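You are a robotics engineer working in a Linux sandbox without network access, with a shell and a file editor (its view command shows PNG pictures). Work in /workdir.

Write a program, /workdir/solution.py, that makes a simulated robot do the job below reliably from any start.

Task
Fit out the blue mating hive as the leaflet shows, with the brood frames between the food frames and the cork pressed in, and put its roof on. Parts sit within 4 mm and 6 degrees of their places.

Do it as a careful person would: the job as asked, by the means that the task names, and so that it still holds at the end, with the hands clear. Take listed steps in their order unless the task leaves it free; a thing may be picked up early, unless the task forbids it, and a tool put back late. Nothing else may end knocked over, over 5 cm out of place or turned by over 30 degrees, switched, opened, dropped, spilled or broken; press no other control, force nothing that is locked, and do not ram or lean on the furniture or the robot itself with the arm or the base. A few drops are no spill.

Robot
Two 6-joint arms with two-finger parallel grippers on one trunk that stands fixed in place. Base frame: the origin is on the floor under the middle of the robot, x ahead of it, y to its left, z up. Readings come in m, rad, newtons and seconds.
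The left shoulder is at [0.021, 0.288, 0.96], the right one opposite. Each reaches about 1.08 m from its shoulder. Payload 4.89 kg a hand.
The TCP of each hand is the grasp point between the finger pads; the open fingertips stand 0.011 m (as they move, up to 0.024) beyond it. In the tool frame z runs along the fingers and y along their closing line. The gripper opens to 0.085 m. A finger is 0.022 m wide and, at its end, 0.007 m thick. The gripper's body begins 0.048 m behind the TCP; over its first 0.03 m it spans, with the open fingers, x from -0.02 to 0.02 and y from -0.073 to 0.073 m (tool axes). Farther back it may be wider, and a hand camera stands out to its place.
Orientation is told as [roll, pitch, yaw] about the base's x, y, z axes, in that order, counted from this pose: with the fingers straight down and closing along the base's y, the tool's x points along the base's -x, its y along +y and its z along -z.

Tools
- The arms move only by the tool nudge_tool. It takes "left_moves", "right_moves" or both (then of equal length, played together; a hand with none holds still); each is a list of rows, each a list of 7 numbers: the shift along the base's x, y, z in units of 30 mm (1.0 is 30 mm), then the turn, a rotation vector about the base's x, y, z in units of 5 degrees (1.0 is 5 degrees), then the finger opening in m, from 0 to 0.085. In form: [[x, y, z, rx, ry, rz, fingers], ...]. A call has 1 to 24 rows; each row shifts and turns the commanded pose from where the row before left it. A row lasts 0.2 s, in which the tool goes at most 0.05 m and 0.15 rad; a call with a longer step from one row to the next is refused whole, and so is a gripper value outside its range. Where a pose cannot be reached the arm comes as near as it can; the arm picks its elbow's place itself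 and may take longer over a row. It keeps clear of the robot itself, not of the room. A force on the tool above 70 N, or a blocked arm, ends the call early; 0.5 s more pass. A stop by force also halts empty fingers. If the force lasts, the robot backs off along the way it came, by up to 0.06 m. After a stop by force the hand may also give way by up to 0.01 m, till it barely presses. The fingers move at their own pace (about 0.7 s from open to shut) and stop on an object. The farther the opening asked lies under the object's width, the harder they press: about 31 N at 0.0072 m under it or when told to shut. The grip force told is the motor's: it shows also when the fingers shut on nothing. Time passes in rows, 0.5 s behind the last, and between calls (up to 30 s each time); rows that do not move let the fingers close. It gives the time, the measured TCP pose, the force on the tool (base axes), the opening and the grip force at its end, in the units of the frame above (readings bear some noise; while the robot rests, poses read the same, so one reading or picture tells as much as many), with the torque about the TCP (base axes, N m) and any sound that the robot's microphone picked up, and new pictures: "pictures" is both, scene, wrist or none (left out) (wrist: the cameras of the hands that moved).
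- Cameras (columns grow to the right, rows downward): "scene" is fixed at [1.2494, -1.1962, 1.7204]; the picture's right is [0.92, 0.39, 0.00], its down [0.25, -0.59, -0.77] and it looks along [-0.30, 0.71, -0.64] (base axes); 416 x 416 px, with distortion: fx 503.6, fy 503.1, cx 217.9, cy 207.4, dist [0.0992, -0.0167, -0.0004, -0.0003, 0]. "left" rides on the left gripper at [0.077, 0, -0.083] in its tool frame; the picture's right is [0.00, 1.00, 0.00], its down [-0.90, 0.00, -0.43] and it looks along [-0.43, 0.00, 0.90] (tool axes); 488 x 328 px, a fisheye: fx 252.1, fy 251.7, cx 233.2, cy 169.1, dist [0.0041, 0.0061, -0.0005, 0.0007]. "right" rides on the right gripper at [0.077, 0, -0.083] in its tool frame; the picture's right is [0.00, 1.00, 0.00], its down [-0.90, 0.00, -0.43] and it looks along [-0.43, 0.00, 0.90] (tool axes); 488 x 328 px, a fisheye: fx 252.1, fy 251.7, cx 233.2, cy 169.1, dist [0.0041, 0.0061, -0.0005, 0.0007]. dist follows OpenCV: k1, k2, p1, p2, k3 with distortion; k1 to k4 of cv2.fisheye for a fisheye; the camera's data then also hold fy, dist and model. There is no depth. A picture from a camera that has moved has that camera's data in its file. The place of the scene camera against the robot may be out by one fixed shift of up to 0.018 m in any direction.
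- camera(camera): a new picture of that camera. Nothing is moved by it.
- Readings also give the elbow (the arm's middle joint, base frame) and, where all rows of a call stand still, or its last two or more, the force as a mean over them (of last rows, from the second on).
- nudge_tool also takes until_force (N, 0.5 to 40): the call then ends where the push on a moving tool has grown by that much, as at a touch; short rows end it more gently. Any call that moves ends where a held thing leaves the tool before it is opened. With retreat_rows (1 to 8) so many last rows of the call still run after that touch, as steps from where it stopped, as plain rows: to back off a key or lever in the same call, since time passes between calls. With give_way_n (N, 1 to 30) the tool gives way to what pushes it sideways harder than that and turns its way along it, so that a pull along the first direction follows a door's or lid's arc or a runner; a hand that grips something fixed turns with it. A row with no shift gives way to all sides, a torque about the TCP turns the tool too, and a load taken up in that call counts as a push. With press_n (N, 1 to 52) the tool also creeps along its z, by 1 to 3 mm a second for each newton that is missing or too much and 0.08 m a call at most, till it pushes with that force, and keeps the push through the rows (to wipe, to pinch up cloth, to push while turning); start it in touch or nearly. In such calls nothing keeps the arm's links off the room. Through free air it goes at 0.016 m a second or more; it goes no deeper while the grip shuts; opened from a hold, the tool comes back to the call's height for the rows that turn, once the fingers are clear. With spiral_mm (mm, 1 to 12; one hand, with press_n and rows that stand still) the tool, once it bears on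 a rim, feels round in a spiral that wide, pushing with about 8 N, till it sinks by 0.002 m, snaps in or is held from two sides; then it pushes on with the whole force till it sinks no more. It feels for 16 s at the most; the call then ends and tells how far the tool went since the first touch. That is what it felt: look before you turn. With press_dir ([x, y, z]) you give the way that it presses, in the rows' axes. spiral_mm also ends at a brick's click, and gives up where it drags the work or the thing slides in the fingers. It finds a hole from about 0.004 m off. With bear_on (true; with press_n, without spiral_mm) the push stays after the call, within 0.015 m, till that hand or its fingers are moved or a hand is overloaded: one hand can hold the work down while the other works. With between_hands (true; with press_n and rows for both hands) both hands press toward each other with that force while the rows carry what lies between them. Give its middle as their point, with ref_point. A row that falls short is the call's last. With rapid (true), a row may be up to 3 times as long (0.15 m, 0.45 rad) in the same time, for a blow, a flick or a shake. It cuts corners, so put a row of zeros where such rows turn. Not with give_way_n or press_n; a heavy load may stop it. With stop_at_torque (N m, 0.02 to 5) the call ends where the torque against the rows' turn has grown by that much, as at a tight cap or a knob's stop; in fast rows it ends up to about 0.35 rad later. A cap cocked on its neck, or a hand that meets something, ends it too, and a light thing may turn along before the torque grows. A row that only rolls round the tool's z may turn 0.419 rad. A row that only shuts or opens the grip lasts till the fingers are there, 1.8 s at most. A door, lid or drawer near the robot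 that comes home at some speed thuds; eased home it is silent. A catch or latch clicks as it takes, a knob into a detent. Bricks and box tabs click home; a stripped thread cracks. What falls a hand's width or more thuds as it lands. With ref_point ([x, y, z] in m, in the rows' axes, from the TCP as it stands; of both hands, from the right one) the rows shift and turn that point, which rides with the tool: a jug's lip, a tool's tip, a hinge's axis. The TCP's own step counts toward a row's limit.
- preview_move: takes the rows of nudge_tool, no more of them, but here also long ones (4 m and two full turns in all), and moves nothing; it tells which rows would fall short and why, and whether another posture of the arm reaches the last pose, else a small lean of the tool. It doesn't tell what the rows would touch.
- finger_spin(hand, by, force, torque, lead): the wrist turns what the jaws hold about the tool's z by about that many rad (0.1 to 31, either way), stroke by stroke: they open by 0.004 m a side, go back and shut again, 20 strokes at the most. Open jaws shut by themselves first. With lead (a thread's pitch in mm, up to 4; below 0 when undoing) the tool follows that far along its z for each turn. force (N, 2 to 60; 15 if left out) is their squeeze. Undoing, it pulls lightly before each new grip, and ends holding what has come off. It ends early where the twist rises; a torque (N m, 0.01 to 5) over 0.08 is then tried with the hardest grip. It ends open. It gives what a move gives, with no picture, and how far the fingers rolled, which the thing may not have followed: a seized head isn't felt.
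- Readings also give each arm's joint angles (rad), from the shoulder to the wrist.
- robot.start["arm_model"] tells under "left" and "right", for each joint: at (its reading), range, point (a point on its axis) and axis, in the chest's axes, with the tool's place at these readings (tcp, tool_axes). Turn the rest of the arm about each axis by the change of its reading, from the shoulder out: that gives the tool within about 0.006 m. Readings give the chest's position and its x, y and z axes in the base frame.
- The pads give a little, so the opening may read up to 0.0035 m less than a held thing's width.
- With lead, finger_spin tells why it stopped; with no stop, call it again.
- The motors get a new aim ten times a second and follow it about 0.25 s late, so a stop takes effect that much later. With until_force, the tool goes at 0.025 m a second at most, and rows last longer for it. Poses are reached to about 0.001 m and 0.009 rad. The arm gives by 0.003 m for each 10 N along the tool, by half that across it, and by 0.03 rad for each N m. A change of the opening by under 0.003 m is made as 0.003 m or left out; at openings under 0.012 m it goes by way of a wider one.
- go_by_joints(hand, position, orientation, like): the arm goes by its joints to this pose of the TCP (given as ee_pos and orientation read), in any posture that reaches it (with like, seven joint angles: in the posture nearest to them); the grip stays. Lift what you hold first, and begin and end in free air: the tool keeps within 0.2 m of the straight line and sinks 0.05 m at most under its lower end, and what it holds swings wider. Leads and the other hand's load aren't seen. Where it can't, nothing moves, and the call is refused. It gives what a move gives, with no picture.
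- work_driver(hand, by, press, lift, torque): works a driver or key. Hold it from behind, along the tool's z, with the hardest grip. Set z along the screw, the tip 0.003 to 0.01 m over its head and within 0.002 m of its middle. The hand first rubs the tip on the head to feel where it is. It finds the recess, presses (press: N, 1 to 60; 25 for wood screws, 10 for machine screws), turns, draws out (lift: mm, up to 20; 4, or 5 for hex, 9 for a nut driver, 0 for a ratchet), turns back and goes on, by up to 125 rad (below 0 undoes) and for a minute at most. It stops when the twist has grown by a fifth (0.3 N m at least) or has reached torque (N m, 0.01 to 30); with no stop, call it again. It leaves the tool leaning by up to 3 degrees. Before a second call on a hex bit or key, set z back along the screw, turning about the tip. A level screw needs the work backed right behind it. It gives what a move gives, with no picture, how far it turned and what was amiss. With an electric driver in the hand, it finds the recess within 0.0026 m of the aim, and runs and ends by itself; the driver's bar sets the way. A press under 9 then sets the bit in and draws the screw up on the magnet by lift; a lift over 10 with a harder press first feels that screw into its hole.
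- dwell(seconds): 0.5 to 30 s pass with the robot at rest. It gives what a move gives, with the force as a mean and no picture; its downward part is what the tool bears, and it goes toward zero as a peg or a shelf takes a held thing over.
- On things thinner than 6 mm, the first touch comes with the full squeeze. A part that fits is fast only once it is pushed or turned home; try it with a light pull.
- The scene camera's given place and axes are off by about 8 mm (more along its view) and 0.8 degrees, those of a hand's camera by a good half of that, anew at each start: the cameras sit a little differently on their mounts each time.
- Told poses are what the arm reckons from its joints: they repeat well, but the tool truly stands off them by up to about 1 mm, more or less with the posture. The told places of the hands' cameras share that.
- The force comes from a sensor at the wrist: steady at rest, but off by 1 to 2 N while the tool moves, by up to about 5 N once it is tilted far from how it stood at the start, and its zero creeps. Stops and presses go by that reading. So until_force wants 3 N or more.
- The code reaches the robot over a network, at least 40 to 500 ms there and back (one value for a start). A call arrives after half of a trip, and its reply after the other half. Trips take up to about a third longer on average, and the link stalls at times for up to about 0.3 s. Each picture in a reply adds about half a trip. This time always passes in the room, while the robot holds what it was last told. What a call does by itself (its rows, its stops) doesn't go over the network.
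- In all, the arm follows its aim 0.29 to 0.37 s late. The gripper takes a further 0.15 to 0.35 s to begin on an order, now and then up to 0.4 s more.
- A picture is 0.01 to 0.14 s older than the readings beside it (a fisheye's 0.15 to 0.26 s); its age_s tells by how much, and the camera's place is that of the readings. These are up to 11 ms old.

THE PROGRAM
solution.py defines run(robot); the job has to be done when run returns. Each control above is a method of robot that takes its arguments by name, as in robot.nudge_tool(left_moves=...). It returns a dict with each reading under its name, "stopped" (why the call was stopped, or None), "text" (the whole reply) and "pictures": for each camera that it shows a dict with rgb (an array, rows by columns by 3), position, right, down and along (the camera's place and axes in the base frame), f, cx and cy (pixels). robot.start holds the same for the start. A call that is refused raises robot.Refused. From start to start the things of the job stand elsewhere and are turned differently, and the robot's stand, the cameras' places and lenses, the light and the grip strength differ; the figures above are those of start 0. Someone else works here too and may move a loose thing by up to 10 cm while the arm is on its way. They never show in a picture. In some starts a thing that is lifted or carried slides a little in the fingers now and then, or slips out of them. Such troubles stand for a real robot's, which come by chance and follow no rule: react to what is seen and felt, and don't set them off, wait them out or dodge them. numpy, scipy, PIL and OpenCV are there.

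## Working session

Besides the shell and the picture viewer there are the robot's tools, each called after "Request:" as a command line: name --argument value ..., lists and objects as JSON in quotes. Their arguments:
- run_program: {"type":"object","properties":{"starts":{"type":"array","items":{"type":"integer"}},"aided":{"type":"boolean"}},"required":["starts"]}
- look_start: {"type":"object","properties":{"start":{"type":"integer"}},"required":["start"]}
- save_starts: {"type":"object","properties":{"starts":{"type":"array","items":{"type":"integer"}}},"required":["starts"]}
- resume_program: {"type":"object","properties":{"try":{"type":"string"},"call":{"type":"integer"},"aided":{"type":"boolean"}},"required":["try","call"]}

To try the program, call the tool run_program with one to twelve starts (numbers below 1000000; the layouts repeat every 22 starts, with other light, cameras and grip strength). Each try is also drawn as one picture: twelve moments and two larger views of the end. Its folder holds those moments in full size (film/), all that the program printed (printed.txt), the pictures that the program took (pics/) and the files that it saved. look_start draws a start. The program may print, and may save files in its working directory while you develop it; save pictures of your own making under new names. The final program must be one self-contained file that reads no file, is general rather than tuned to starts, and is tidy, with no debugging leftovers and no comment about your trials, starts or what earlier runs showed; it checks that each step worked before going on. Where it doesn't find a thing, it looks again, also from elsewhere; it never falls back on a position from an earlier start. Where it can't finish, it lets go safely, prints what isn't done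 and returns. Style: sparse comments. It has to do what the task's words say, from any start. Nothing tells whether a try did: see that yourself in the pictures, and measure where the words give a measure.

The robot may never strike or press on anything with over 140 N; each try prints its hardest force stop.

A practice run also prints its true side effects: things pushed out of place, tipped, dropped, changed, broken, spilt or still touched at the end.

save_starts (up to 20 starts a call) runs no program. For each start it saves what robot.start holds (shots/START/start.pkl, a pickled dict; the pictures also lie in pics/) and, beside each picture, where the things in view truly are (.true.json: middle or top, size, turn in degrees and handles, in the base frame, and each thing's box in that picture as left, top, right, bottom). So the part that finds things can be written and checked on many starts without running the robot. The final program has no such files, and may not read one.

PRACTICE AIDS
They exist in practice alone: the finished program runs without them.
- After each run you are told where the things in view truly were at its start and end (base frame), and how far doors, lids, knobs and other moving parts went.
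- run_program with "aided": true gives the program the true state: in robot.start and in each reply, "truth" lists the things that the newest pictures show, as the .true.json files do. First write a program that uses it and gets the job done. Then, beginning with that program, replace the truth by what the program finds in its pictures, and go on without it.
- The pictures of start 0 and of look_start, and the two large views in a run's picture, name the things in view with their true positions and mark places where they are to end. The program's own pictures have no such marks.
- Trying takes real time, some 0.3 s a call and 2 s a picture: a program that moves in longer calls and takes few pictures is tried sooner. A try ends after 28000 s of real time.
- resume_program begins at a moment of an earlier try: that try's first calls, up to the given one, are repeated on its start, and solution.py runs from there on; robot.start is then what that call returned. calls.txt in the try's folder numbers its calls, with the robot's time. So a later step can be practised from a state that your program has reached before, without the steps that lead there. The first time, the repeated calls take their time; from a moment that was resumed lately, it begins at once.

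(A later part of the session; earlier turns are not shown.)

View /workdir/view/m.png

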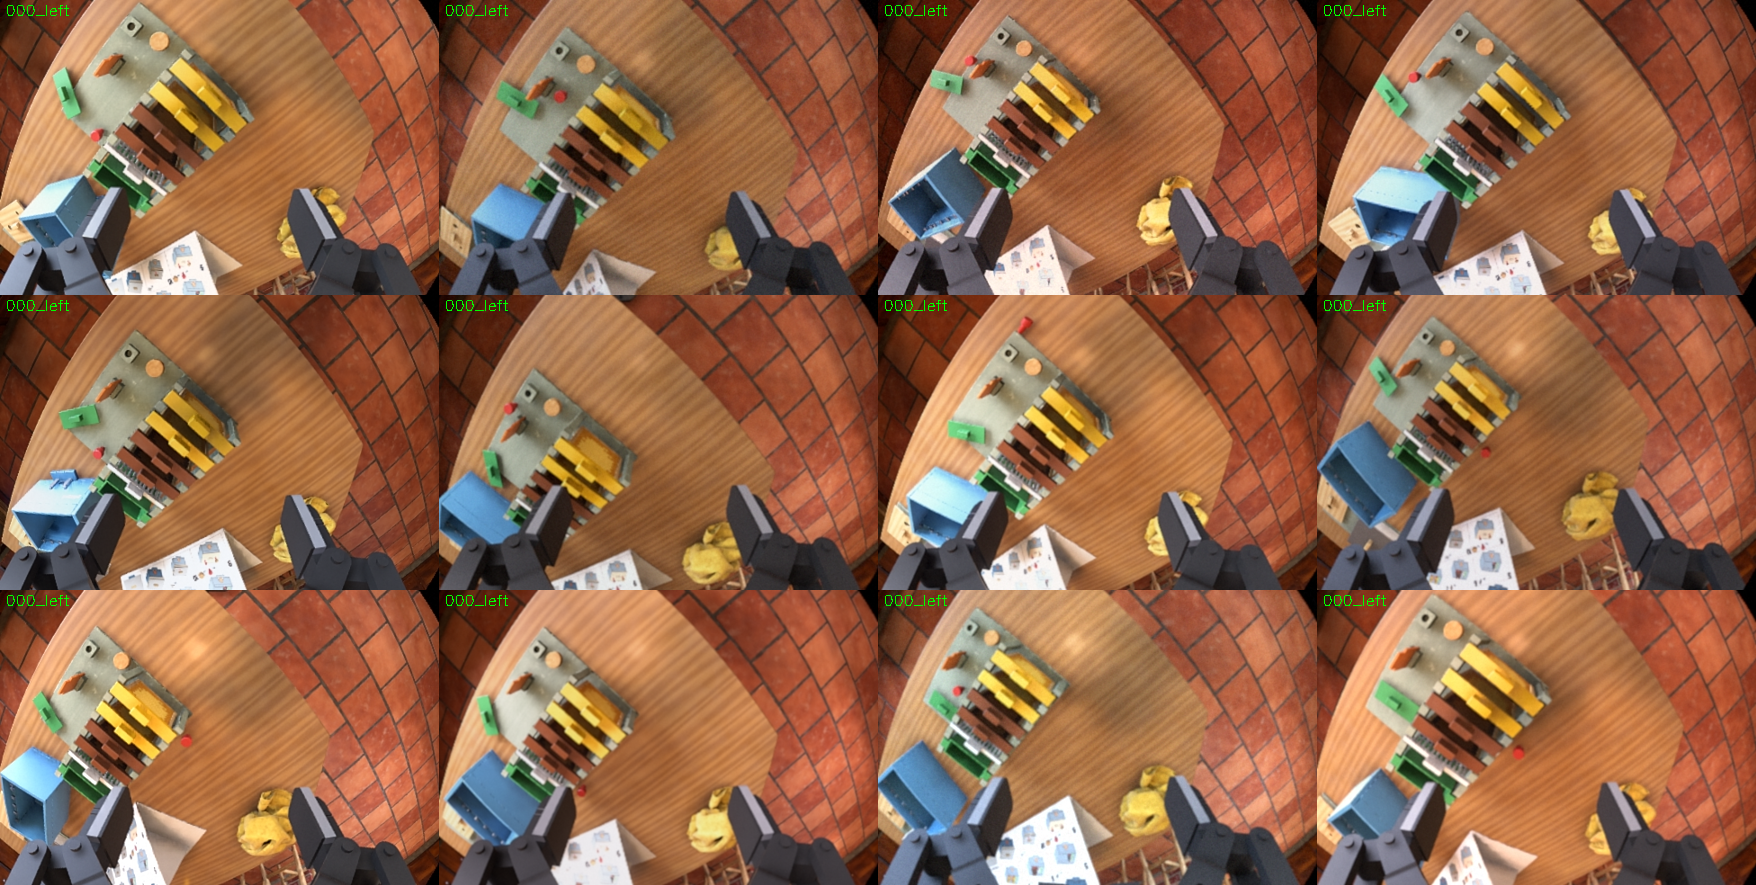

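```bash
cd /workdir
mkdir -p dev/src; cat > dev/src/10_head.py <<'E'
"""Fits out the blue mating hive in the leaflet's order, with the right arm and its hand camera."""
import itertools

import cv2
import numpy as np
from scipy.spatial.transform import Rotation

MM = 0.001
DEG = np.pi / 180
TABLE = 0.745
UP = np.array([0.0, 0.0, 1.0])


# ---------------------------------------------------------------- poses (4 x 4 matrices)

def shift(x=0.0, y=0.0, z=0.0):
    T = np.eye(4)
    T[:3, 3] = x, y, z
    return T


def mm(x=0.0, y=0.0, z=0.0):
    return shift(x * MM, y * MM, z * MM)


def turn(x=0.0, y=0.0, z=0.0):
    T = np.eye(4)
    T[:3, :3] = Rotation.from_rotvec([x, y, z]).as_matrix()
    return T


def inv(T):
    U = np.eye(4)
    U[:3, :3] = T[:3, :3].T
    U[:3, 3] = -T[:3, :3].T @ T[:3, 3]
    return U


def apply(T, points):
    return np.asarray(points) @ T[:3, :3].T + T[:3, 3]


def rotvec(T):
    return Rotation.from_matrix(T[:3, :3]).as_rotvec()


def yaw_of(T):
    return np.arctan2(T[1, 0] - T[0, 1], T[0, 0] + T[1, 1])


def tilt_of(T):
    return np.arccos(np.clip(T[2, 2], -1, 1))


def wrap(angle):
    return (angle + np.pi) % (2 * np.pi) - np.pi


def norm(v):
    return np.linalg.norm(v, axis=-1)


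def unit(v):
    return v / np.maximum(norm(v), 1e-12)[..., None]


def at_height(T, z):
    return shift(z=z - T[2, 3]) @ T


DOWN = turn(y=np.pi)


def hand(yaw=0.0, lean=0.0):
    """Fingers down, closing along y turned by yaw; a lean swings their tips away from the camera."""
    return turn(z=yaw) @ turn(y=-lean) @ DOWN


class Trouble(Exception):
    """A step did not go as meant."""
E
cat > dev/src/40_arm.py <<'E'


# ---------------------------------------------------------------- the arm

def fingertip(gap):
    """How far the fingertips stand beyond the TCP."""
    return np.sqrt(0.05715 ** 2 - (gap / 2 - 0.005) ** 2) - 0.0325


class Arm:
    ROLL_LIMIT = 168 * DEG

    def __init__(self, robot, side):
        self.robot, self.side = robot, side
        model = robot.start['arm_model'][side]
        point, axis = np.array(model['point']), np.array(model['axis'])
        tcp, tool_z = np.array(model['tcp']), np.array(model['tool_axes'][2])
        self.base = point[0] + robot.start['chest position']
        self.offset = (point[5] - point[0]) @ axis[1]
        self.upper = norm(np.cross(point[3] - point[1], axis[1]))
        self.fore = norm(np.cross(point[4] - point[3], axis[1]))
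        self.wrist = abs((point[6] - point[5]) @ axis[5])
        self.tool = (tcp - point[5]) @ tool_z
        self.grip = 0.085
        self.read(robot.start)

    def read(self, reply):
        self.reply = reply
        self.pose = shift(*reply[self.side + '_ee_pos'])
        self.pose[:3, :3] = Rotation.from_euler('xyz', reply[self.side + '_orientation']).as_matrix() @ DOWN[:3, :3]
        self.gap = reply[self.side + '_finger_gap']
        self.force = np.array(reply.get(self.side + '_mean force', reply[self.side + '_force']))
        self.stopped = reply['stopped']

    def posture(self, T):
        """Spare reach, the wrist's roll and the arm's bearing at a tool pose."""
        z = T[:3, 2]
        w = T[:3, 3] - self.tool * z - self.base
        bearing = np.arctan2(w[1], w[0]) - np.arcsin(np.clip(self.offset / norm(w[:2]), -1, 1))
        side = np.array([-np.sin(bearing), np.cos(bearing), 0])
        out = unit(np.cross(z, side))
        spare = self.upper + self.fore - norm(w - self.offset * side - self.wrist * out)
        return spare, np.arctan2(np.cross(-out, T[:3, 0]) @ z, -out @ T[:3, 0]), bearing

    def reaches(self, *poses, spare=0.008):
        states = [self.posture(T) for T in poses]
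        return all(s > spare and abs(roll) < self.ROLL_LIMIT for s, roll, _ in states)

    def heading(self, T):
        """A pose as position, yaw counted within the wrist's range, and swing."""
        _, roll, bearing = self.posture(T)
        yaw = bearing - roll + wrap(yaw_of(T @ DOWN) - bearing + roll)
        return np.r_[T[:3, 3], yaw, rotvec(turn(z=-yaw) @ T @ DOWN)[:2]]

    def line(self, A, B, step=0.04):
        a, b = self.heading(A), self.heading(B)
        n = max(1, int(np.ceil(max(norm(b[:3] - a[:3]) / step, norm(b[3:] - a[3:]) / 0.13))))
        states = [a + (b - a) * k / n for k in range(1, n + 1)]
        return [shift(*s[:3]) @ turn(z=s[3]) @ turn(s[4], s[5]) @ DOWN for s in states]

    def send(self, steps, hold=0, look=False, **options):
        """Plays (shift, rotation vector) steps; stops at the first call that is cut short."""
        rows = [[*map(float, d / 0.03), *map(float, w / (5 * DEG)), float(self.grip)] for d, w in steps]
        rows += [[0.0] * 6 + [float(self.grip)]] * max(hold, 2 * look)
        for i in range(0, len(rows), 24):
            if look and i + 24 >= len(rows):
                options['pictures'] = 'wrist'
            self.read(self.robot.nudge_tool(**{self.side + '_moves': rows[i:i + 24]}, **options))
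            if self.stopped:
                break

    def move(self, *poses, grip=None, step=0.04, **options):
        if grip is not None:
            self.grip = grip
        path = [self.pose]
        for T in poses:
            path += self.line(path[-1], T, step)
        self.send([(B[:3, 3] - A[:3, 3], rotvec(B @ inv(A))) for A, B in zip(path, path[1:])], **options)

    def slide(self, d, step=0.02, **options):
        """A straight shift of the commanded pose."""
        n = max(1, int(np.ceil(norm(d) / step)))
        self.send([(np.asarray(d) / n, np.zeros(3))] * n, **options)

    def fingers(self, grip, **options):
        self.grip = grip
        self.send([], hold=4, **options)
E
cat > dev/build.sh <<'E'
#!/bin/bash
cd /workdir; cat dev/src/[0-8]*.py $@ > solution.py; python3 -m py_compile solution.py && wc -l solution.py
E
chmod +x dev/build.sh
cat > dev/collect.py <<'E'


def aim(arm, target, yaw, dist, lean=0.0):
    cam=mm(77,0,-83); look=np.array([-0.4307,0,0.9025])
    for extra in (0,5,10,15,20,25,30,35,40):
        out=unit(np.r_[(target-arm.base)[:2],0])
        T=turn(*np.cross(out,UP)*extra*DEG)@hand(yaw,lean)
        T=shift(*(target-apply(T,cam[:3,3]+look*dist)))@T
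        if arm.reaches(T):return T
def run(robot):
    L=Arm(robot,'left');L.move(shift(0.42,0.45,1.2)@hand())
    A=Arm(robot,'right')
    print(A.posture(A.pose),A.reply['right_joint angles'],A.offset,A.upper,A.fore,A.wrist,A.tool)
    T={t['name']:t for t in robot.start['truth']}
    c=np.r_[T['frame rack']['centre'][:2],0.8];ry=T['frame rack']['yaw']*DEG
    A.move(aim(A,c,ry+np.pi/2,0.36,-20*DEG),grip=0.085,look=True)
    h=np.r_[T['hive body']['centre'][:2],0.86];b=A.posture(shift(*h)@hand())[2]
    for yaw,dist,lean,off in((135,0.21,0,0.03),(45,0.32,-10,-0.03),(-45,0.21,0,0.03),(-135,0.30,-15,-0.04)):
        P=aim(A,h+off*np.array([-np.sin(b+yaw*DEG),np.cos(b+yaw*DEG),0]),b+yaw*DEG,dist,lean*DEG)
        A.move(P,look=True);print(np.round(A.posture(A.pose),3),A.reply['right_joint angles'][6],((A.pose-P)[:3,3]*1000).round(1))
    c=np.r_[T['inner cover']['centre'][:2],0.77];r=np.r_[T['hive roof']['centre'][:2],0.8]
    A.move(aim(A,(c+r)/2,-0.8,0.36,-5*DEG),look=True)
    A.move(aim(A,c,-0.8,0.24,0),look=True)
E
dev/build.sh dev/collect.py
```

```text
190 solution.py
```

Request:
run_program --starts '[110,111,112,113,114,115,116,117,118,119,120]' --aided true

```text
start 110: the program ran to its end; ended at 26 s after 8 calls; force stops 0; side effects: none; picture: runs/010_start110/film.png
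truly, at the start (base frame, m): hive body middle [0.867, -0.251, 0.809], turned 109.0 degrees; frame feeder middle [0.721, -0.078, 0.813], turned -45.0 degrees; queen excluder middle [0.689, -0.045, 0.811], turned -45.0 degrees; food frame middle [0.581, 0.062, 0.814], turned -45.0 degrees; brood frame middle [0.636, 0.007, 0.814], turned -45.0 degrees; brood frame middle [0.664, -0.02, 0.814], turned -45.0 degrees; food frame middle [0.609, 0.035, 0.814], turned -45.0 degrees; feeder lid middle [0.643, -0.207, 0.763], turned -22.0 degrees; entrance slide middle [0.54, -0.094, 0.786], turned -45.0 degrees; inner cover middle [0.978, -0.548, 0.765], turned -48.0 degrees; queen cell holder middle [0.45, -0.058, 0.769], turned -98.0 degrees; hive roof middle [1.101, -0.437, 0.782], turned -48.0 degrees; vent cork middle [0.509, -0.014, 0.762], turned -45.0 degrees; frame rack middle [0.615, -0.049, 0.795], turned -45.0 degrees
truly, at the end (base frame, m): hive body middle [0.867, -0.251, 0.809], turned 109.0 degrees; frame feeder middle [0.721, -0.078, 0.813], turned -45.0 degrees; queen excluder middle [0.689, -0.045, 0.811], turned -45.0 degrees; food frame middle [0.581, 0.062, 0.814], turned -45.0 degrees; brood frame middle [0.636, 0.007, 0.814], turned -45.0 degrees; brood frame middle [0.664, -0.02, 0.814], turned -45.0 degrees; food frame middle [0.609, 0.035, 0.814], turned -45.0 degrees; feeder lid middle [0.643, -0.207, 0.763], turned -22.0 degrees; entrance slide middle [0.54, -0.094, 0.786], turned -45.0 degrees; inner cover middle [0.978, -0.548, 0.765], turned -48.0 degrees; queen cell holder middle [0.45, -0.058, 0.769], turned -98.0 degrees; hive roof middle [1.101, -0.437, 0.782], turned -48.0 degrees; vent cork middle [0.509, -0.014, 0.762], turned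 -45.0 degrees; roof board middle [1.044, -0.489, 0.749], turned -48.0 degrees
(np.float64(0.2573415482291165), np.float64(-0.1048613319525157), np.float64(-0.10486154014150664)) [-0.105, 0.07, 0.0, 1.632, 1.703, 1.571, -0.106] 0.13394835 0.42503742663263194 0.3920529341745226 0.10004430000000002 0.24199865999999998
[ 0.075 -2.392  0.006] -2.393 [0.4 0.8 0.3]
[ 0.028 -0.799  0.027] -0.799 [-0.4 -0.4 -0. ]
[0.046 0.825 0.08 ] 0.826 [0.  0.2 0.6]
[0.105 2.352 0.024] 2.353 [ 0.2  0.7 -0.1]

start 111: the program ran to its end; ended at 28 s after 8 calls; force stops 0; side effects: none; picture: runs/010_start111/film.png
truly, at the start (base frame, m): hive body middle [0.851, -0.188, 0.809], turned 147.0 degrees; frame feeder middle [0.721, -0.078, 0.813], turned -45.0 degrees; queen excluder middle [0.689, -0.045, 0.811], turned -45.0 degrees; food frame middle [0.581, 0.062, 0.814], turned -45.0 degrees; brood frame middle [0.636, 0.007, 0.814], turned -45.0 degrees; brood frame middle [0.664, -0.02, 0.814], turned -45.0 degrees; food frame middle [0.609, 0.035, 0.814], turned -45.0 degrees; feeder lid middle [0.6, -0.199, 0.764], turned 145.0 degrees; entrance slide middle [0.54, -0.094, 0.786], turned -45.0 degrees; inner cover middle [1.065, -0.603, 0.765], turned -23.0 degrees; queen cell holder middle [0.614, -0.097, 0.769], turned 24.0 degrees; hive roof middle [1.13, -0.45, 0.782], turned -23.0 degrees; vent cork middle [0.509, -0.014, 0.762], turned -45.0 degrees; frame rack middle [0.615, -0.049, 0.795], turned -45.0 degrees
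truly, at the end (base frame, m): hive body middle [0.851, -0.188, 0.809], turned 147.0 degrees; frame feeder middle [0.721, -0.078, 0.813], turned -45.0 degrees; queen excluder middle [0.689, -0.045, 0.811], turned -45.0 degrees; food frame middle [0.581, 0.062, 0.814], turned -45.0 degrees; brood frame middle [0.636, 0.007, 0.814], turned -45.0 degrees; brood frame middle [0.664, -0.02, 0.814], turned -45.0 degrees; food frame middle [0.609, 0.035, 0.814], turned -45.0 degrees; feeder lid middle [0.6, -0.199, 0.764], turned 145.0 degrees; entrance slide middle [0.54, -0.094, 0.786], turned -45.0 degrees; inner cover middle [1.065, -0.603, 0.765], turned -23.0 degrees; queen cell holder middle [0.614, -0.097, 0.769], turned 24.0 degrees; hive roof middle [1.13, -0.45, 0.782], turned -23.0 degrees; vent cork middle [0.509, -0.014, 0.762], turned -45.0 degrees; roof board middle [1.1, -0.522, 0.749], turned -23.0 degrees
(np.float64(0.23691771340717405), np.float64(-0.39352783094177124), np.float64(-0.3935278309417712)) [-0.394, 0.065, 0.0, 1.564, 1.628, 1.571, -0.394] 0.13402181999999999 0.4249986979385159 0.3920041239637863 0.10011553000000004 0.24205158999999998
[ 0.077 -2.396  0.082] -2.396 [-0.2 -0.9  1.3]
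[ 0.027 -0.796  0.105] -0.796 [-0.6  0.4 -0.5]
[0.044 0.827 0.16 ] 0.827 [ 0.5  0.3 -0.1]
[0.105 2.348 0.101] 2.349 [-0.1 -0.6  0.1]

start 112: the program ran to its end; ended at 26 s after 8 calls; force stops 0; side effects: none; picture: runs/010_start112/film.png
truly, at the start (base frame, m): hive body middle [0.84, -0.268, 0.809], turned -164.0 degrees; frame feeder middle [0.686, -0.113, 0.813], turned -45.0 degrees; queen excluder middle [0.653, -0.08, 0.811], turned -45.0 degrees; food frame middle [0.546, 0.027, 0.814], turned -45.0 degrees; brood frame middle [0.601, -0.028, 0.814], turned -45.0 degrees; brood frame middle [0.629, -0.056, 0.814], turned -45.0 degrees; food frame middle [0.573, -0.001, 0.814], turned -45.0 degrees; feeder lid middle [0.546, -0.236, 0.764], turned 110.0 degrees; entrance slide middle [0.504, -0.129, 0.786], turned -45.0 degrees; inner cover middle [0.921, -0.577, 0.765], turned 115.0 degrees; queen cell holder middle [0.624, -0.172, 0.769], turned -56.0 degrees; hive roof middle [1.079, -0.476, 0.782], turned -49.0 degrees; vent cork middle [0.474, -0.049, 0.762], turned -45.0 degrees; frame rack middle [0.58, -0.085, 0.795], turned -45.0 degrees; yellow t-shirt middle [0.866, 0.27, 0.777], its own corners (two of the hem, then the upper outer ends) [[0.845, 0.243, 0.747], [0.877, 0.256, 0.746], [0.97, 0.253, 0.746], [0.78, 0.322, 0.75]], the middle of its top edge [0.88, 0.316, 0.747], 19% lying open
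truly, at the end (base frame, m): hive body middle [0.84, -0.268, 0.809], turned -164.0 degrees; frame feeder middle [0.686, -0.113, 0.813], turned -45.0 degrees; queen excluder middle [0.653, -0.08, 0.811], turned -45.0 degrees; food frame middle [0.546, 0.027, 0.814], turned -45.0 degrees; brood frame middle [0.601, -0.028, 0.814], turned -45.0 degrees; brood frame middle [0.629, -0.056, 0.814], turned -45.0 degrees; food frame middle [0.573, -0.001, 0.814], turned -45.0 degrees; feeder lid middle [0.546, -0.236, 0.764], turned 110.0 degrees; entrance slide middle [0.504, -0.129, 0.786], turned -45.0 degrees; inner cover middle [0.921, -0.577, 0.765], turned 115.0 degrees; queen cell holder middle [0.624, -0.172, 0.769], turned -56.0 degrees; hive roof middle [1.079, -0.476, 0.782], turned -49.0 degrees; vent cork middle [0.474, -0.049, 0.762], turned -45.0 degrees; roof board middle [1.02, -0.527, 0.749], turned -49.0 degrees
(np.float64(0.27130335466689903), np.float64(-0.1882728889326341), np.float64(-0.1862730290521616)) [-0.185, -0.04, 0.0, 1.681, 1.642, 1.573, -0.187] 0.13400321999999998 0.42504346542933513 0.391990995919888 0.10004823999999998 0.24201149000000002
[ 0.105 -2.391 -0.017] -2.389 [-0.2 -0.2 -0. ]
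[ 0.014 -0.79   0.014] -0.789 [-0.9  1.2 -0.6]
[0.075 0.823 0.06 ] 0.824 [-0.2 -0.6  0.4]
[1.310e-01 2.351e+00 2.000e-03] 2.353 [-0.1 -0.1  0.2]

start 113: the program ran to its end; ended at 28 s after 8 calls; force stops 0; side effects: none; picture: runs/010_start113/film.png
truly, at the start (base frame, m): hive body middle [0.862, -0.239, 0.809], turned 157.0 degrees; frame feeder middle [0.704, -0.073, 0.813], turned -44.0 degrees; queen excluder middle [0.671, -0.041, 0.811], turned -44.0 degrees; food frame middle [0.561, 0.064, 0.814], turned -44.0 degrees; brood frame middle [0.617, 0.01, 0.814], turned -44.0 degrees; brood frame middle [0.646, -0.017, 0.814], turned -44.0 degrees; food frame middle [0.589, 0.037, 0.814], turned -44.0 degrees; feeder lid middle [0.542, -0.16, 0.764], turned -33.0 degrees; entrance slide middle [0.523, -0.093, 0.786], turned -44.0 degrees; inner cover middle [0.957, -0.573, 0.765], turned -38.0 degrees; queen cell holder middle [0.54, -0.06, 0.769], turned -168.0 degrees; hive roof middle [1.11, -0.457, 0.782], turned -49.0 degrees; vent cork middle [0.491, -0.014, 0.762], turned -44.0 degrees; frame rack middle [0.597, -0.047, 0.795], turned -44.0 degrees
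truly, at the end (base frame, m): hive body middle [0.862, -0.239, 0.809], turned 157.0 degrees; frame feeder middle [0.704, -0.073, 0.813], turned -44.0 degrees; queen excluder middle [0.671, -0.041, 0.811], turned -44.0 degrees; food frame middle [0.561, 0.064, 0.814], turned -44.0 degrees; brood frame middle [0.617, 0.01, 0.814], turned -44.0 degrees; brood frame middle [0.646, -0.017, 0.814], turned -44.0 degrees; food frame middle [0.589, 0.037, 0.814], turned -44.0 degrees; feeder lid middle [0.542, -0.16, 0.764], turned -33.0 degrees; entrance slide middle [0.523, -0.093, 0.786], turned -44.0 degrees; inner cover middle [0.957, -0.573, 0.765], turned -38.0 degrees; queen cell holder middle [0.54, -0.06, 0.769], turned -168.0 degrees; hive roof middle [1.11, -0.457, 0.782], turned -49.0 degrees; vent cork middle [0.491, -0.014, 0.762], turned -44.0 degrees; roof board middle [1.052, -0.509, 0.749], turned -49.0 degrees
(np.float64(0.22847310946984856), np.float64(-0.30191629701721123), np.float64(-0.2999166506868221)) [-0.3, 0.236, 0.0, 1.534, 1.772, 1.571, -0.302] 0.1340142 0.42505011233088985 0.39209448598289115 0.10002783000000001 0.24198932
[ 0.08  -2.397  0.017] -2.396 [-0.8 -0.1  0.5]
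[ 0.027 -0.795  0.041] -0.796 [0.4 0.2 0.5]
[0.048 0.818 0.094] 0.819 [-0.7 -0.3 -1.1]
[0.104 2.355 0.04 ] 2.354 [0.4 0.7 0.6]

start 114: the program ran to its end; ended at 27 s after 8 calls; force stops 0; side effects: none; picture: runs/010_start114/film.png
truly, at the start (base frame, m): hive body middle [0.835, -0.276, 0.809], turned 17.0 degrees; frame feeder middle [0.724, -0.077, 0.813], turned -40.0 degrees; queen excluder middle [0.688, -0.048, 0.811], turned -40.0 degrees; food frame middle [0.571, 0.049, 0.814], turned -40.0 degrees; brood frame middle [0.631, -0.001, 0.814], turned -40.0 degrees; brood frame middle [0.662, -0.026, 0.814], turned -40.0 degrees; food frame middle [0.601, 0.024, 0.814], turned -40.0 degrees; feeder lid middle [0.633, -0.207, 0.764], turned -159.0 degrees; entrance slide middle [0.545, -0.111, 0.786], turned -40.0 degrees; inner cover middle [1.018, -0.594, 0.765], turned -36.0 degrees; queen cell holder middle [0.451, -0.063, 0.769], turned 89.0 degrees; hive roof middle [1.116, -0.46, 0.782], turned -36.0 degrees; vent cork middle [0.507, -0.034, 0.762], turned -40.0 degrees; frame rack middle [0.616, -0.059, 0.795], turned -40.0 degrees
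truly, at the end (base frame, m): hive body middle [0.835, -0.276, 0.809], turned 17.0 degrees; frame feeder middle [0.724, -0.077, 0.813], turned -40.0 degrees; queen excluder middle [0.688, -0.048, 0.811], turned -40.0 degrees; food frame middle [0.571, 0.049, 0.814], turned -40.0 degrees; brood frame middle [0.631, -0.001, 0.814], turned -40.0 degrees; brood frame middle [0.662, -0.026, 0.814], turned -40.0 degrees; food frame middle [0.601, 0.024, 0.814], turned -40.0 degrees; feeder lid middle [0.633, -0.207, 0.764], turned -159.0 degrees; entrance slide middle [0.545, -0.111, 0.786], turned -40.0 degrees; inner cover middle [1.018, -0.594, 0.765], turned -36.0 degrees; queen cell holder middle [0.451, -0.063, 0.769], turned 89.0 degrees; hive roof middle [1.116, -0.46, 0.782], turned -36.0 degrees; vent cork middle [0.507, -0.034, 0.762], turned -40.0 degrees; roof board middle [1.07, -0.523, 0.749], turned -36.0 degrees
(np.float64(0.38815479028004557), np.float64(-0.32164275599970754), np.float64(-0.32164275599970754)) [-0.321, -0.3, 0.0, 2.04, 1.74, 1.571, -0.321] 0.13401002999999997 0.42502725804561775 0.3919783933496428 0.10006012999999996 0.2420888
[ 0.112 -2.402 -0.027] -2.402 [-0.4  0.2 -0.2]
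[ 0.018 -0.784  0.002] -0.784 [ 0.8  0.2 -0. ]
[0.077 0.825 0.053] 0.824 [0.4 0.  0.5]
[ 0.137  2.352 -0.008] 2.351 [ 0.1 -0.   0.5]

start 115: the program ran to its end; ended at 30 s after 8 calls; force stops 0; side effects: none; picture: runs/010_start115/film.png
truly, at the start (base frame, m): hive body middle [0.767, -0.357, 0.809], turned 64.0 degrees; frame feeder middle [0.654, -0.161, 0.813], turned -42.0 degrees; queen excluder middle [0.62, -0.13, 0.811], turned -42.0 degrees; food frame middle [0.507, -0.028, 0.814], turned -42.0 degrees; brood frame middle [0.565, -0.081, 0.814], turned -42.0 degrees; brood frame middle [0.594, -0.107, 0.814], turned -42.0 degrees; food frame middle [0.536, -0.054, 0.814], turned -42.0 degrees; feeder lid middle [0.567, -0.247, 0.764], turned -23.0 degrees; entrance slide middle [0.473, -0.186, 0.786], turned -42.0 degrees; inner cover middle [0.935, -0.665, 0.765], turned 128.0 degrees; queen cell holder middle [0.525, -0.198, 0.769], turned 162.0 degrees; hive roof middle [1.097, -0.504, 0.782], turned -26.0 degrees; vent cork middle [0.439, -0.108, 0.762], turned -42.0 degrees; frame rack middle [0.547, -0.138, 0.795], turned -42.0 degrees; yellow t-shirt middle [0.831, 0.235, 0.777], its own corners (two of the hem, then the upper outer ends) [[0.81, 0.208, 0.747], [0.841, 0.221, 0.746], [0.934, 0.217, 0.746], [0.744, 0.287, 0.75]], the middle of its top edge [0.845, 0.28, 0.747], 19% lying open
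truly, at the end (base frame, m): hive body middle [0.767, -0.357, 0.809], turned 64.0 degrees; frame feeder middle [0.654, -0.161, 0.813], turned -42.0 degrees; queen excluder middle [0.62, -0.13, 0.811], turned -42.0 degrees; food frame middle [0.507, -0.028, 0.814], turned -42.0 degrees; brood frame middle [0.565, -0.081, 0.814], turned -42.0 degrees; brood frame middle [0.594, -0.107, 0.814], turned -42.0 degrees; food frame middle [0.536, -0.054, 0.814], turned -42.0 degrees; feeder lid middle [0.567, -0.247, 0.764], turned -23.0 degrees; entrance slide middle [0.473, -0.186, 0.786], turned -42.0 degrees; inner cover middle [0.935, -0.665, 0.765], turned 128.0 degrees; queen cell holder middle [0.525, -0.198, 0.769], turned 162.0 degrees; hive roof middle [1.097, -0.504, 0.782], turned -26.0 degrees; vent cork middle [0.439, -0.108, 0.762], turned -42.0 degrees; roof board middle [1.01, -0.561, 0.749], turned -47.0 degrees
(np.float64(0.22882067356336178), np.float64(-0.3604712059674327), np.float64(-0.3604712059674327)) [-0.36, 0.068, 0.0, 1.536, 1.604, 1.571, -0.361] 0.13395014 0.42501272777008264 0.39207419660174325 0.09998240000000001 0.24202226999999998
[ 0.185 -2.404 -0.147] -2.405 [ 0.  -0.1 -0.2]
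[ 0.09  -0.788 -0.111] -0.787 [-0.8 -0.3  0.2]
[ 0.154  0.825 -0.06 ] 0.826 [ 1.  -0.1  0.4]
[ 0.206  2.347 -0.126] 2.347 [ 0.4 -0.4 -0.2]

start 116: the program ran to its end; ended at 30 s after 8 calls; force stops 0; side effects: none; picture: runs/010_start116/film.png
truly, at the start (base frame, m): hive body middle [0.795, -0.306, 0.809], turned 117.0 degrees; frame feeder middle [0.686, -0.113, 0.813], turned -45.0 degrees; queen excluder middle [0.653, -0.08, 0.811], turned -45.0 degrees; food frame middle [0.546, 0.027, 0.814], turned -45.0 degrees; brood frame middle [0.601, -0.028, 0.814], turned -45.0 degrees; brood frame middle [0.629, -0.056, 0.814], turned -45.0 degrees; food frame middle [0.573, -0.001, 0.814], turned -45.0 degrees; feeder lid middle [0.521, -0.236, 0.762], turned 163.0 degrees; entrance slide middle [0.504, -0.129, 0.786], turned -45.0 degrees; inner cover middle [0.941, -0.561, 0.765], turned -46.0 degrees; queen cell holder middle [0.485, -0.157, 0.769], turned -121.0 degrees; hive roof middle [1.091, -0.444, 0.782], turned -36.0 degrees; vent cork middle [0.474, -0.049, 0.762], turned -45.0 degrees; frame rack middle [0.58, -0.085, 0.795], turned -45.0 degrees
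truly, at the end (base frame, m): hive body middle [0.795, -0.306, 0.809], turned 117.0 degrees; frame feeder middle [0.686, -0.113, 0.813], turned -45.0 degrees; queen excluder middle [0.653, -0.08, 0.811], turned -45.0 degrees; food frame middle [0.546, 0.027, 0.814], turned -45.0 degrees; brood frame middle [0.601, -0.028, 0.814], turned -45.0 degrees; brood frame middle [0.629, -0.056, 0.814], turned -45.0 degrees; food frame middle [0.573, -0.001, 0.814], turned -45.0 degrees; feeder lid middle [0.521, -0.236, 0.762], turned 163.0 degrees; entrance slide middle [0.504, -0.129, 0.786], turned -45.0 degrees; inner cover middle [0.941, -0.561, 0.765], turned -46.0 degrees; queen cell holder middle [0.485, -0.157, 0.769], turned -121.0 degrees; hive roof middle [1.091, -0.444, 0.782], turned -36.0 degrees; vent cork middle [0.474, -0.049, 0.762], turned -45.0 degrees; roof board middle [1.004, -0.5, 0.749], turned -46.0 degrees
(np.float64(0.3052189427324573), np.float64(-0.21257935605502307), np.float64(-0.21257976852104316)) [-0.213, -0.122, 0.0, 1.789, 1.667, 1.571, -0.213] 0.13395016 0.4249778806622072 0.3919900006065262 0.10005809000000004 0.2419875
[ 0.154 -2.402 -0.072] -2.403 [ 0.1 -1.  -0. ]
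[ 0.059 -0.787 -0.036] -0.787 [ 0.1  0.9 -0.4]
[0.123 0.825 0.014] 0.826 [-0.3 -0.1 -0.2]
[ 0.179  2.354 -0.051] 2.354 [-0.2 -0.2 -0.1]

start 117: the program ran to its end; ended at 27 s after 8 calls; force stops 0; side effects: none; picture: runs/010_start117/film.png
truly, at the start (base frame, m): hive body middle [0.857, -0.16, 0.809], turned 82.0 degrees; frame feeder middle [0.733, -0.03, 0.813], turned -46.0 degrees; queen excluder middle [0.701, 0.003, 0.811], turned -46.0 degrees; food frame middle [0.595, 0.111, 0.814], turned -46.0 degrees; brood frame middle [0.649, 0.056, 0.814], turned -46.0 degrees; brood frame middle [0.677, 0.028, 0.814], turned -46.0 degrees; food frame middle [0.622, 0.084, 0.814], turned -46.0 degrees; feeder lid middle [0.595, -0.169, 0.762], turned 131.0 degrees; entrance slide middle [0.551, -0.044, 0.786], turned -46.0 degrees; inner cover middle [1.007, -0.481, 0.765], turned -61.0 degrees; queen cell holder middle [0.563, -0.096, 0.769], turned -97.0 degrees; hive roof middle [1.099, -0.284, 0.782], turned -50.0 degrees; vent cork middle [0.522, 0.036, 0.762], turned -46.0 degrees; frame rack middle [0.628, -0.001, 0.795], turned -46.0 degrees
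truly, at the end (base frame, m): hive body middle [0.857, -0.16, 0.809], turned 82.0 degrees; frame feeder middle [0.733, -0.03, 0.813], turned -46.0 degrees; queen excluder middle [0.701, 0.003, 0.811], turned -46.0 degrees; food frame middle [0.595, 0.111, 0.814], turned -46.0 degrees; brood frame middle [0.649, 0.056, 0.814], turned -46.0 degrees; brood frame middle [0.677, 0.028, 0.814], turned -46.0 degrees; food frame middle [0.622, 0.084, 0.814], turned -46.0 degrees; feeder lid middle [0.595, -0.169, 0.762], turned 131.0 degrees; entrance slide middle [0.551, -0.044, 0.786], turned -46.0 degrees; inner cover middle [1.007, -0.481, 0.765], turned -61.0 degrees; queen cell holder middle [0.563, -0.096, 0.769], turned -97.0 degrees; hive roof middle [1.099, -0.284, 0.782], turned -50.0 degrees; vent cork middle [0.522, 0.036, 0.762], turned -46.0 degrees; roof board middle [1.059, -0.38, 0.749], turned -63.0 degrees
(np.float64(0.3373390936877348), np.float64(-0.15067846211071295), np.float64(-0.15067846211071295)) [-0.15, -0.145, 0.0, 1.89, 1.745, 1.571, -0.15] 0.13402957 0.4250427174254498 0.39206239976910845 0.09994792999999999 0.2420792
[ 0.063 -2.39   0.115] -2.389 [ 0.3 -1.4  0.2]
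[ 0.014 -0.799  0.138] -0.798 [-0.   0.5  0.1]
[0.031 0.826 0.19 ] 0.826 [-0.2 -0.3  0.6]
[0.09  2.351 0.136] 2.353 [0.5 0.4 1.1]

start 118: the program ran to its end; ended at 30 s after 8 calls; force stops 0; side effects: none; picture: runs/010_start118/film.png
truly, at the start (base frame, m): hive body middle [0.815, -0.343, 0.809], turned -47.0 degrees; frame feeder middle [0.721, -0.148, 0.813], turned -45.0 degrees; queen excluder middle [0.689, -0.116, 0.811], turned -45.0 degrees; food frame middle [0.581, -0.008, 0.814], turned -45.0 degrees; brood frame middle [0.636, -0.064, 0.814], turned -45.0 degrees; brood frame middle [0.664, -0.091, 0.814], turned -45.0 degrees; food frame middle [0.609, -0.036, 0.814], turned -45.0 degrees; feeder lid middle [0.646, -0.246, 0.764], turned -112.0 degrees; entrance slide middle [0.54, -0.165, 0.786], turned -45.0 degrees; inner cover middle [0.995, -0.628, 0.765], turned -49.0 degrees; queen cell holder middle [0.545, -0.253, 0.761], turned -107.0 degrees; hive roof middle [1.079, -0.423, 0.78], turned 42.0 degrees; vent cork middle [0.509, -0.085, 0.762], turned -45.0 degrees; frame rack middle [0.615, -0.12, 0.795], turned -45.0 degrees
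truly, at the end (base frame, m): hive body middle [0.815, -0.343, 0.809], turned -47.0 degrees; frame feeder middle [0.721, -0.148, 0.813], turned -45.0 degrees; queen excluder middle [0.689, -0.116, 0.811], turned -45.0 degrees; food frame middle [0.581, -0.008, 0.814], turned -45.0 degrees; brood frame middle [0.636, -0.064, 0.814], turned -45.0 degrees; brood frame middle [0.664, -0.091, 0.814], turned -45.0 degrees; food frame middle [0.609, -0.036, 0.814], turned -45.0 degrees; feeder lid middle [0.646, -0.246, 0.764], turned -112.0 degrees; entrance slide middle [0.54, -0.165, 0.786], turned -45.0 degrees; inner cover middle [0.995, -0.628, 0.765], turned -49.0 degrees; queen cell holder middle [0.545, -0.253, 0.761], turned -107.0 degrees; hive roof middle [1.079, -0.423, 0.78], turned 42.0 degrees; vent cork middle [0.509, -0.085, 0.762], turned -45.0 degrees; roof board middle [1.061, -0.57, 0.749], turned -49.0 degrees
(np.float64(0.3313197058265929), np.float64(-0.46477630372943396), np.float64(-0.46477710508284176)) [-0.464, -0.024, 0.0, 1.869, 1.847, 1.571, -0.466] 0.13398333999999998 0.4250292178699882 0.39206246160749053 0.09994803000000001 0.24204354
[ 0.14  -2.398 -0.117] -2.4 [ 0.5 -0.3 -0.1]
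[ 0.047 -0.787 -0.09 ] -0.787 [-0.3 -1.  -0.6]
[ 0.107  0.819 -0.034] 0.82 [-0.3  0.4  0.3]
[ 0.165  2.362 -0.097] 2.363 [-0.6  0.2  0.4]

start 119: the program ran to its end; ended at 30 s after 8 calls; force stops 0; side effects: none; picture: runs/010_start119/film.png
truly, at the start (base frame, m): hive body middle [0.801, -0.268, 0.809], turned -84.0 degrees; frame feeder middle [0.721, -0.078, 0.813], turned -45.0 degrees; queen excluder middle [0.689, -0.045, 0.811], turned -45.0 degrees; food frame middle [0.581, 0.062, 0.814], turned -45.0 degrees; brood frame middle [0.636, 0.007, 0.814], turned -45.0 degrees; brood frame middle [0.664, -0.02, 0.814], turned -45.0 degrees; food frame middle [0.609, 0.035, 0.814], turned -45.0 degrees; feeder lid middle [0.59, -0.183, 0.764], turned -173.0 degrees; entrance slide middle [0.54, -0.094, 0.786], turned -45.0 degrees; inner cover middle [0.968, -0.546, 0.765], turned -47.0 degrees; queen cell holder middle [0.66, -0.141, 0.769], turned -55.0 degrees; hive roof middle [1.103, -0.371, 0.781], turned 136.0 degrees; vent cork middle [0.509, -0.014, 0.762], turned -45.0 degrees; frame rack middle [0.615, -0.049, 0.795], turned -45.0 degrees
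truly, at the end (base frame, m): hive body middle [0.801, -0.268, 0.809], turned -84.0 degrees; frame feeder middle [0.721, -0.078, 0.813], turned -45.0 degrees; queen excluder middle [0.689, -0.045, 0.811], turned -45.0 degrees; food frame middle [0.581, 0.062, 0.814], turned -45.0 degrees; brood frame middle [0.636, 0.007, 0.814], turned -45.0 degrees; brood frame middle [0.664, -0.02, 0.814], turned -45.0 degrees; food frame middle [0.609, 0.035, 0.814], turned -45.0 degrees; feeder lid middle [0.59, -0.183, 0.764], turned -173.0 degrees; entrance slide middle [0.54, -0.094, 0.786], turned -45.0 degrees; inner cover middle [0.968, -0.546, 0.765], turned -47.0 degrees; queen cell holder middle [0.66, -0.141, 0.769], turned -55.0 degrees; hive roof middle [1.103, -0.371, 0.781], turned 136.0 degrees; vent cork middle [0.509, -0.014, 0.762], turned -45.0 degrees; roof board middle [1.077, -0.481, 0.749], turned -38.0 degrees
(np.float64(0.2571936250641753), np.float64(-0.3418062381315347), np.float64(-0.3418068697303235)) [-0.342, -0.005, 0.0, 1.634, 1.63, 1.571, -0.342] 0.13399185 0.42502208577934736 0.39201462192999653 0.10000088 0.24201613000000002
[ 0.142 -2.398 -0.019] -2.398 [-0.2 -0.7  0.1]
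[ 0.047 -0.791  0.014] -0.789 [ 0.5 -0.  -0.2]
[0.111 0.825 0.064] 0.826 [ 0.2 -0.2 -0.5]
[1.660e-01 2.353e+00 1.000e-03] 2.353 [-0.2 -0.   0.3]

start 120: the program ran to its end; ended at 29 s after 8 calls; force stops 0; side effects: none; picture: runs/010_start120/film.png
truly, at the start (base frame, m): hive body middle [0.883, -0.209, 0.809], turned 34.0 degrees; frame feeder middle [0.721, -0.078, 0.813], turned -45.0 degrees; queen excluder middle [0.689, -0.045, 0.811], turned -45.0 degrees; food frame middle [0.581, 0.062, 0.814], turned -45.0 degrees; brood frame middle [0.636, 0.007, 0.814], turned -45.0 degrees; brood frame middle [0.664, -0.02, 0.814], turned -45.0 degrees; food frame middle [0.609, 0.035, 0.814], turned -45.0 degrees; feeder lid middle [0.581, -0.14, 0.764], turned -41.0 degrees; entrance slide middle [0.54, -0.094, 0.786], turned -45.0 degrees; inner cover middle [0.94, -0.515, 0.765], turned 140.0 degrees; queen cell holder middle [0.458, -0.037, 0.769], turned -49.0 degrees; hive roof middle [1.089, -0.35, 0.78], turned 163.0 degrees; vent cork middle [0.526, -0.011, 0.762], turned 20.0 degrees; frame rack middle [0.615, -0.049, 0.795], turned -45.0 degrees
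truly, at the end (base frame, m): hive body middle [0.883, -0.209, 0.809], turned 34.0 degrees; frame feeder middle [0.721, -0.078, 0.813], turned -45.0 degrees; queen excluder middle [0.689, -0.045, 0.811], turned -45.0 degrees; food frame middle [0.581, 0.062, 0.814], turned -45.0 degrees; brood frame middle [0.636, 0.007, 0.814], turned -45.0 degrees; brood frame middle [0.664, -0.02, 0.814], turned -45.0 degrees; food frame middle [0.609, 0.035, 0.814], turned -45.0 degrees; feeder lid middle [0.581, -0.14, 0.764], turned -41.0 degrees; entrance slide middle [0.54, -0.094, 0.786], turned -45.0 degrees; inner cover middle [0.94, -0.515, 0.765], turned 140.0 degrees; queen cell holder middle [0.458, -0.037, 0.769], turned -49.0 degrees; hive roof middle [1.089, -0.35, 0.78], turned 163.0 degrees; vent cork middle [0.526, -0.011, 0.762], turned 20.0 degrees; roof board middle [1.065, -0.479, 0.749], turned -43.0 degrees
(np.float64(0.2798901037173621), np.float64(-0.3255196947116871), np.float64(-0.32552030072609295)) [-0.325, 0.134, 0.0, 1.709, 1.845, 1.571, -0.325] 0.13398288 0.42499843580015767 0.39196646824971954 0.10004255999999999 0.24208231
[ 0.054 -2.397  0.054] -2.396 [-0.8  0.1 -0.4]
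[ 0.044 -0.798  0.07 ] -0.798 [ 0.8  0.9 -0.3]
[0.021 0.821 0.128] 0.82 [0.3 0.2 0.1]
[0.083 2.349 0.073] 2.349 [-0.6 -0.9  0.4]
```

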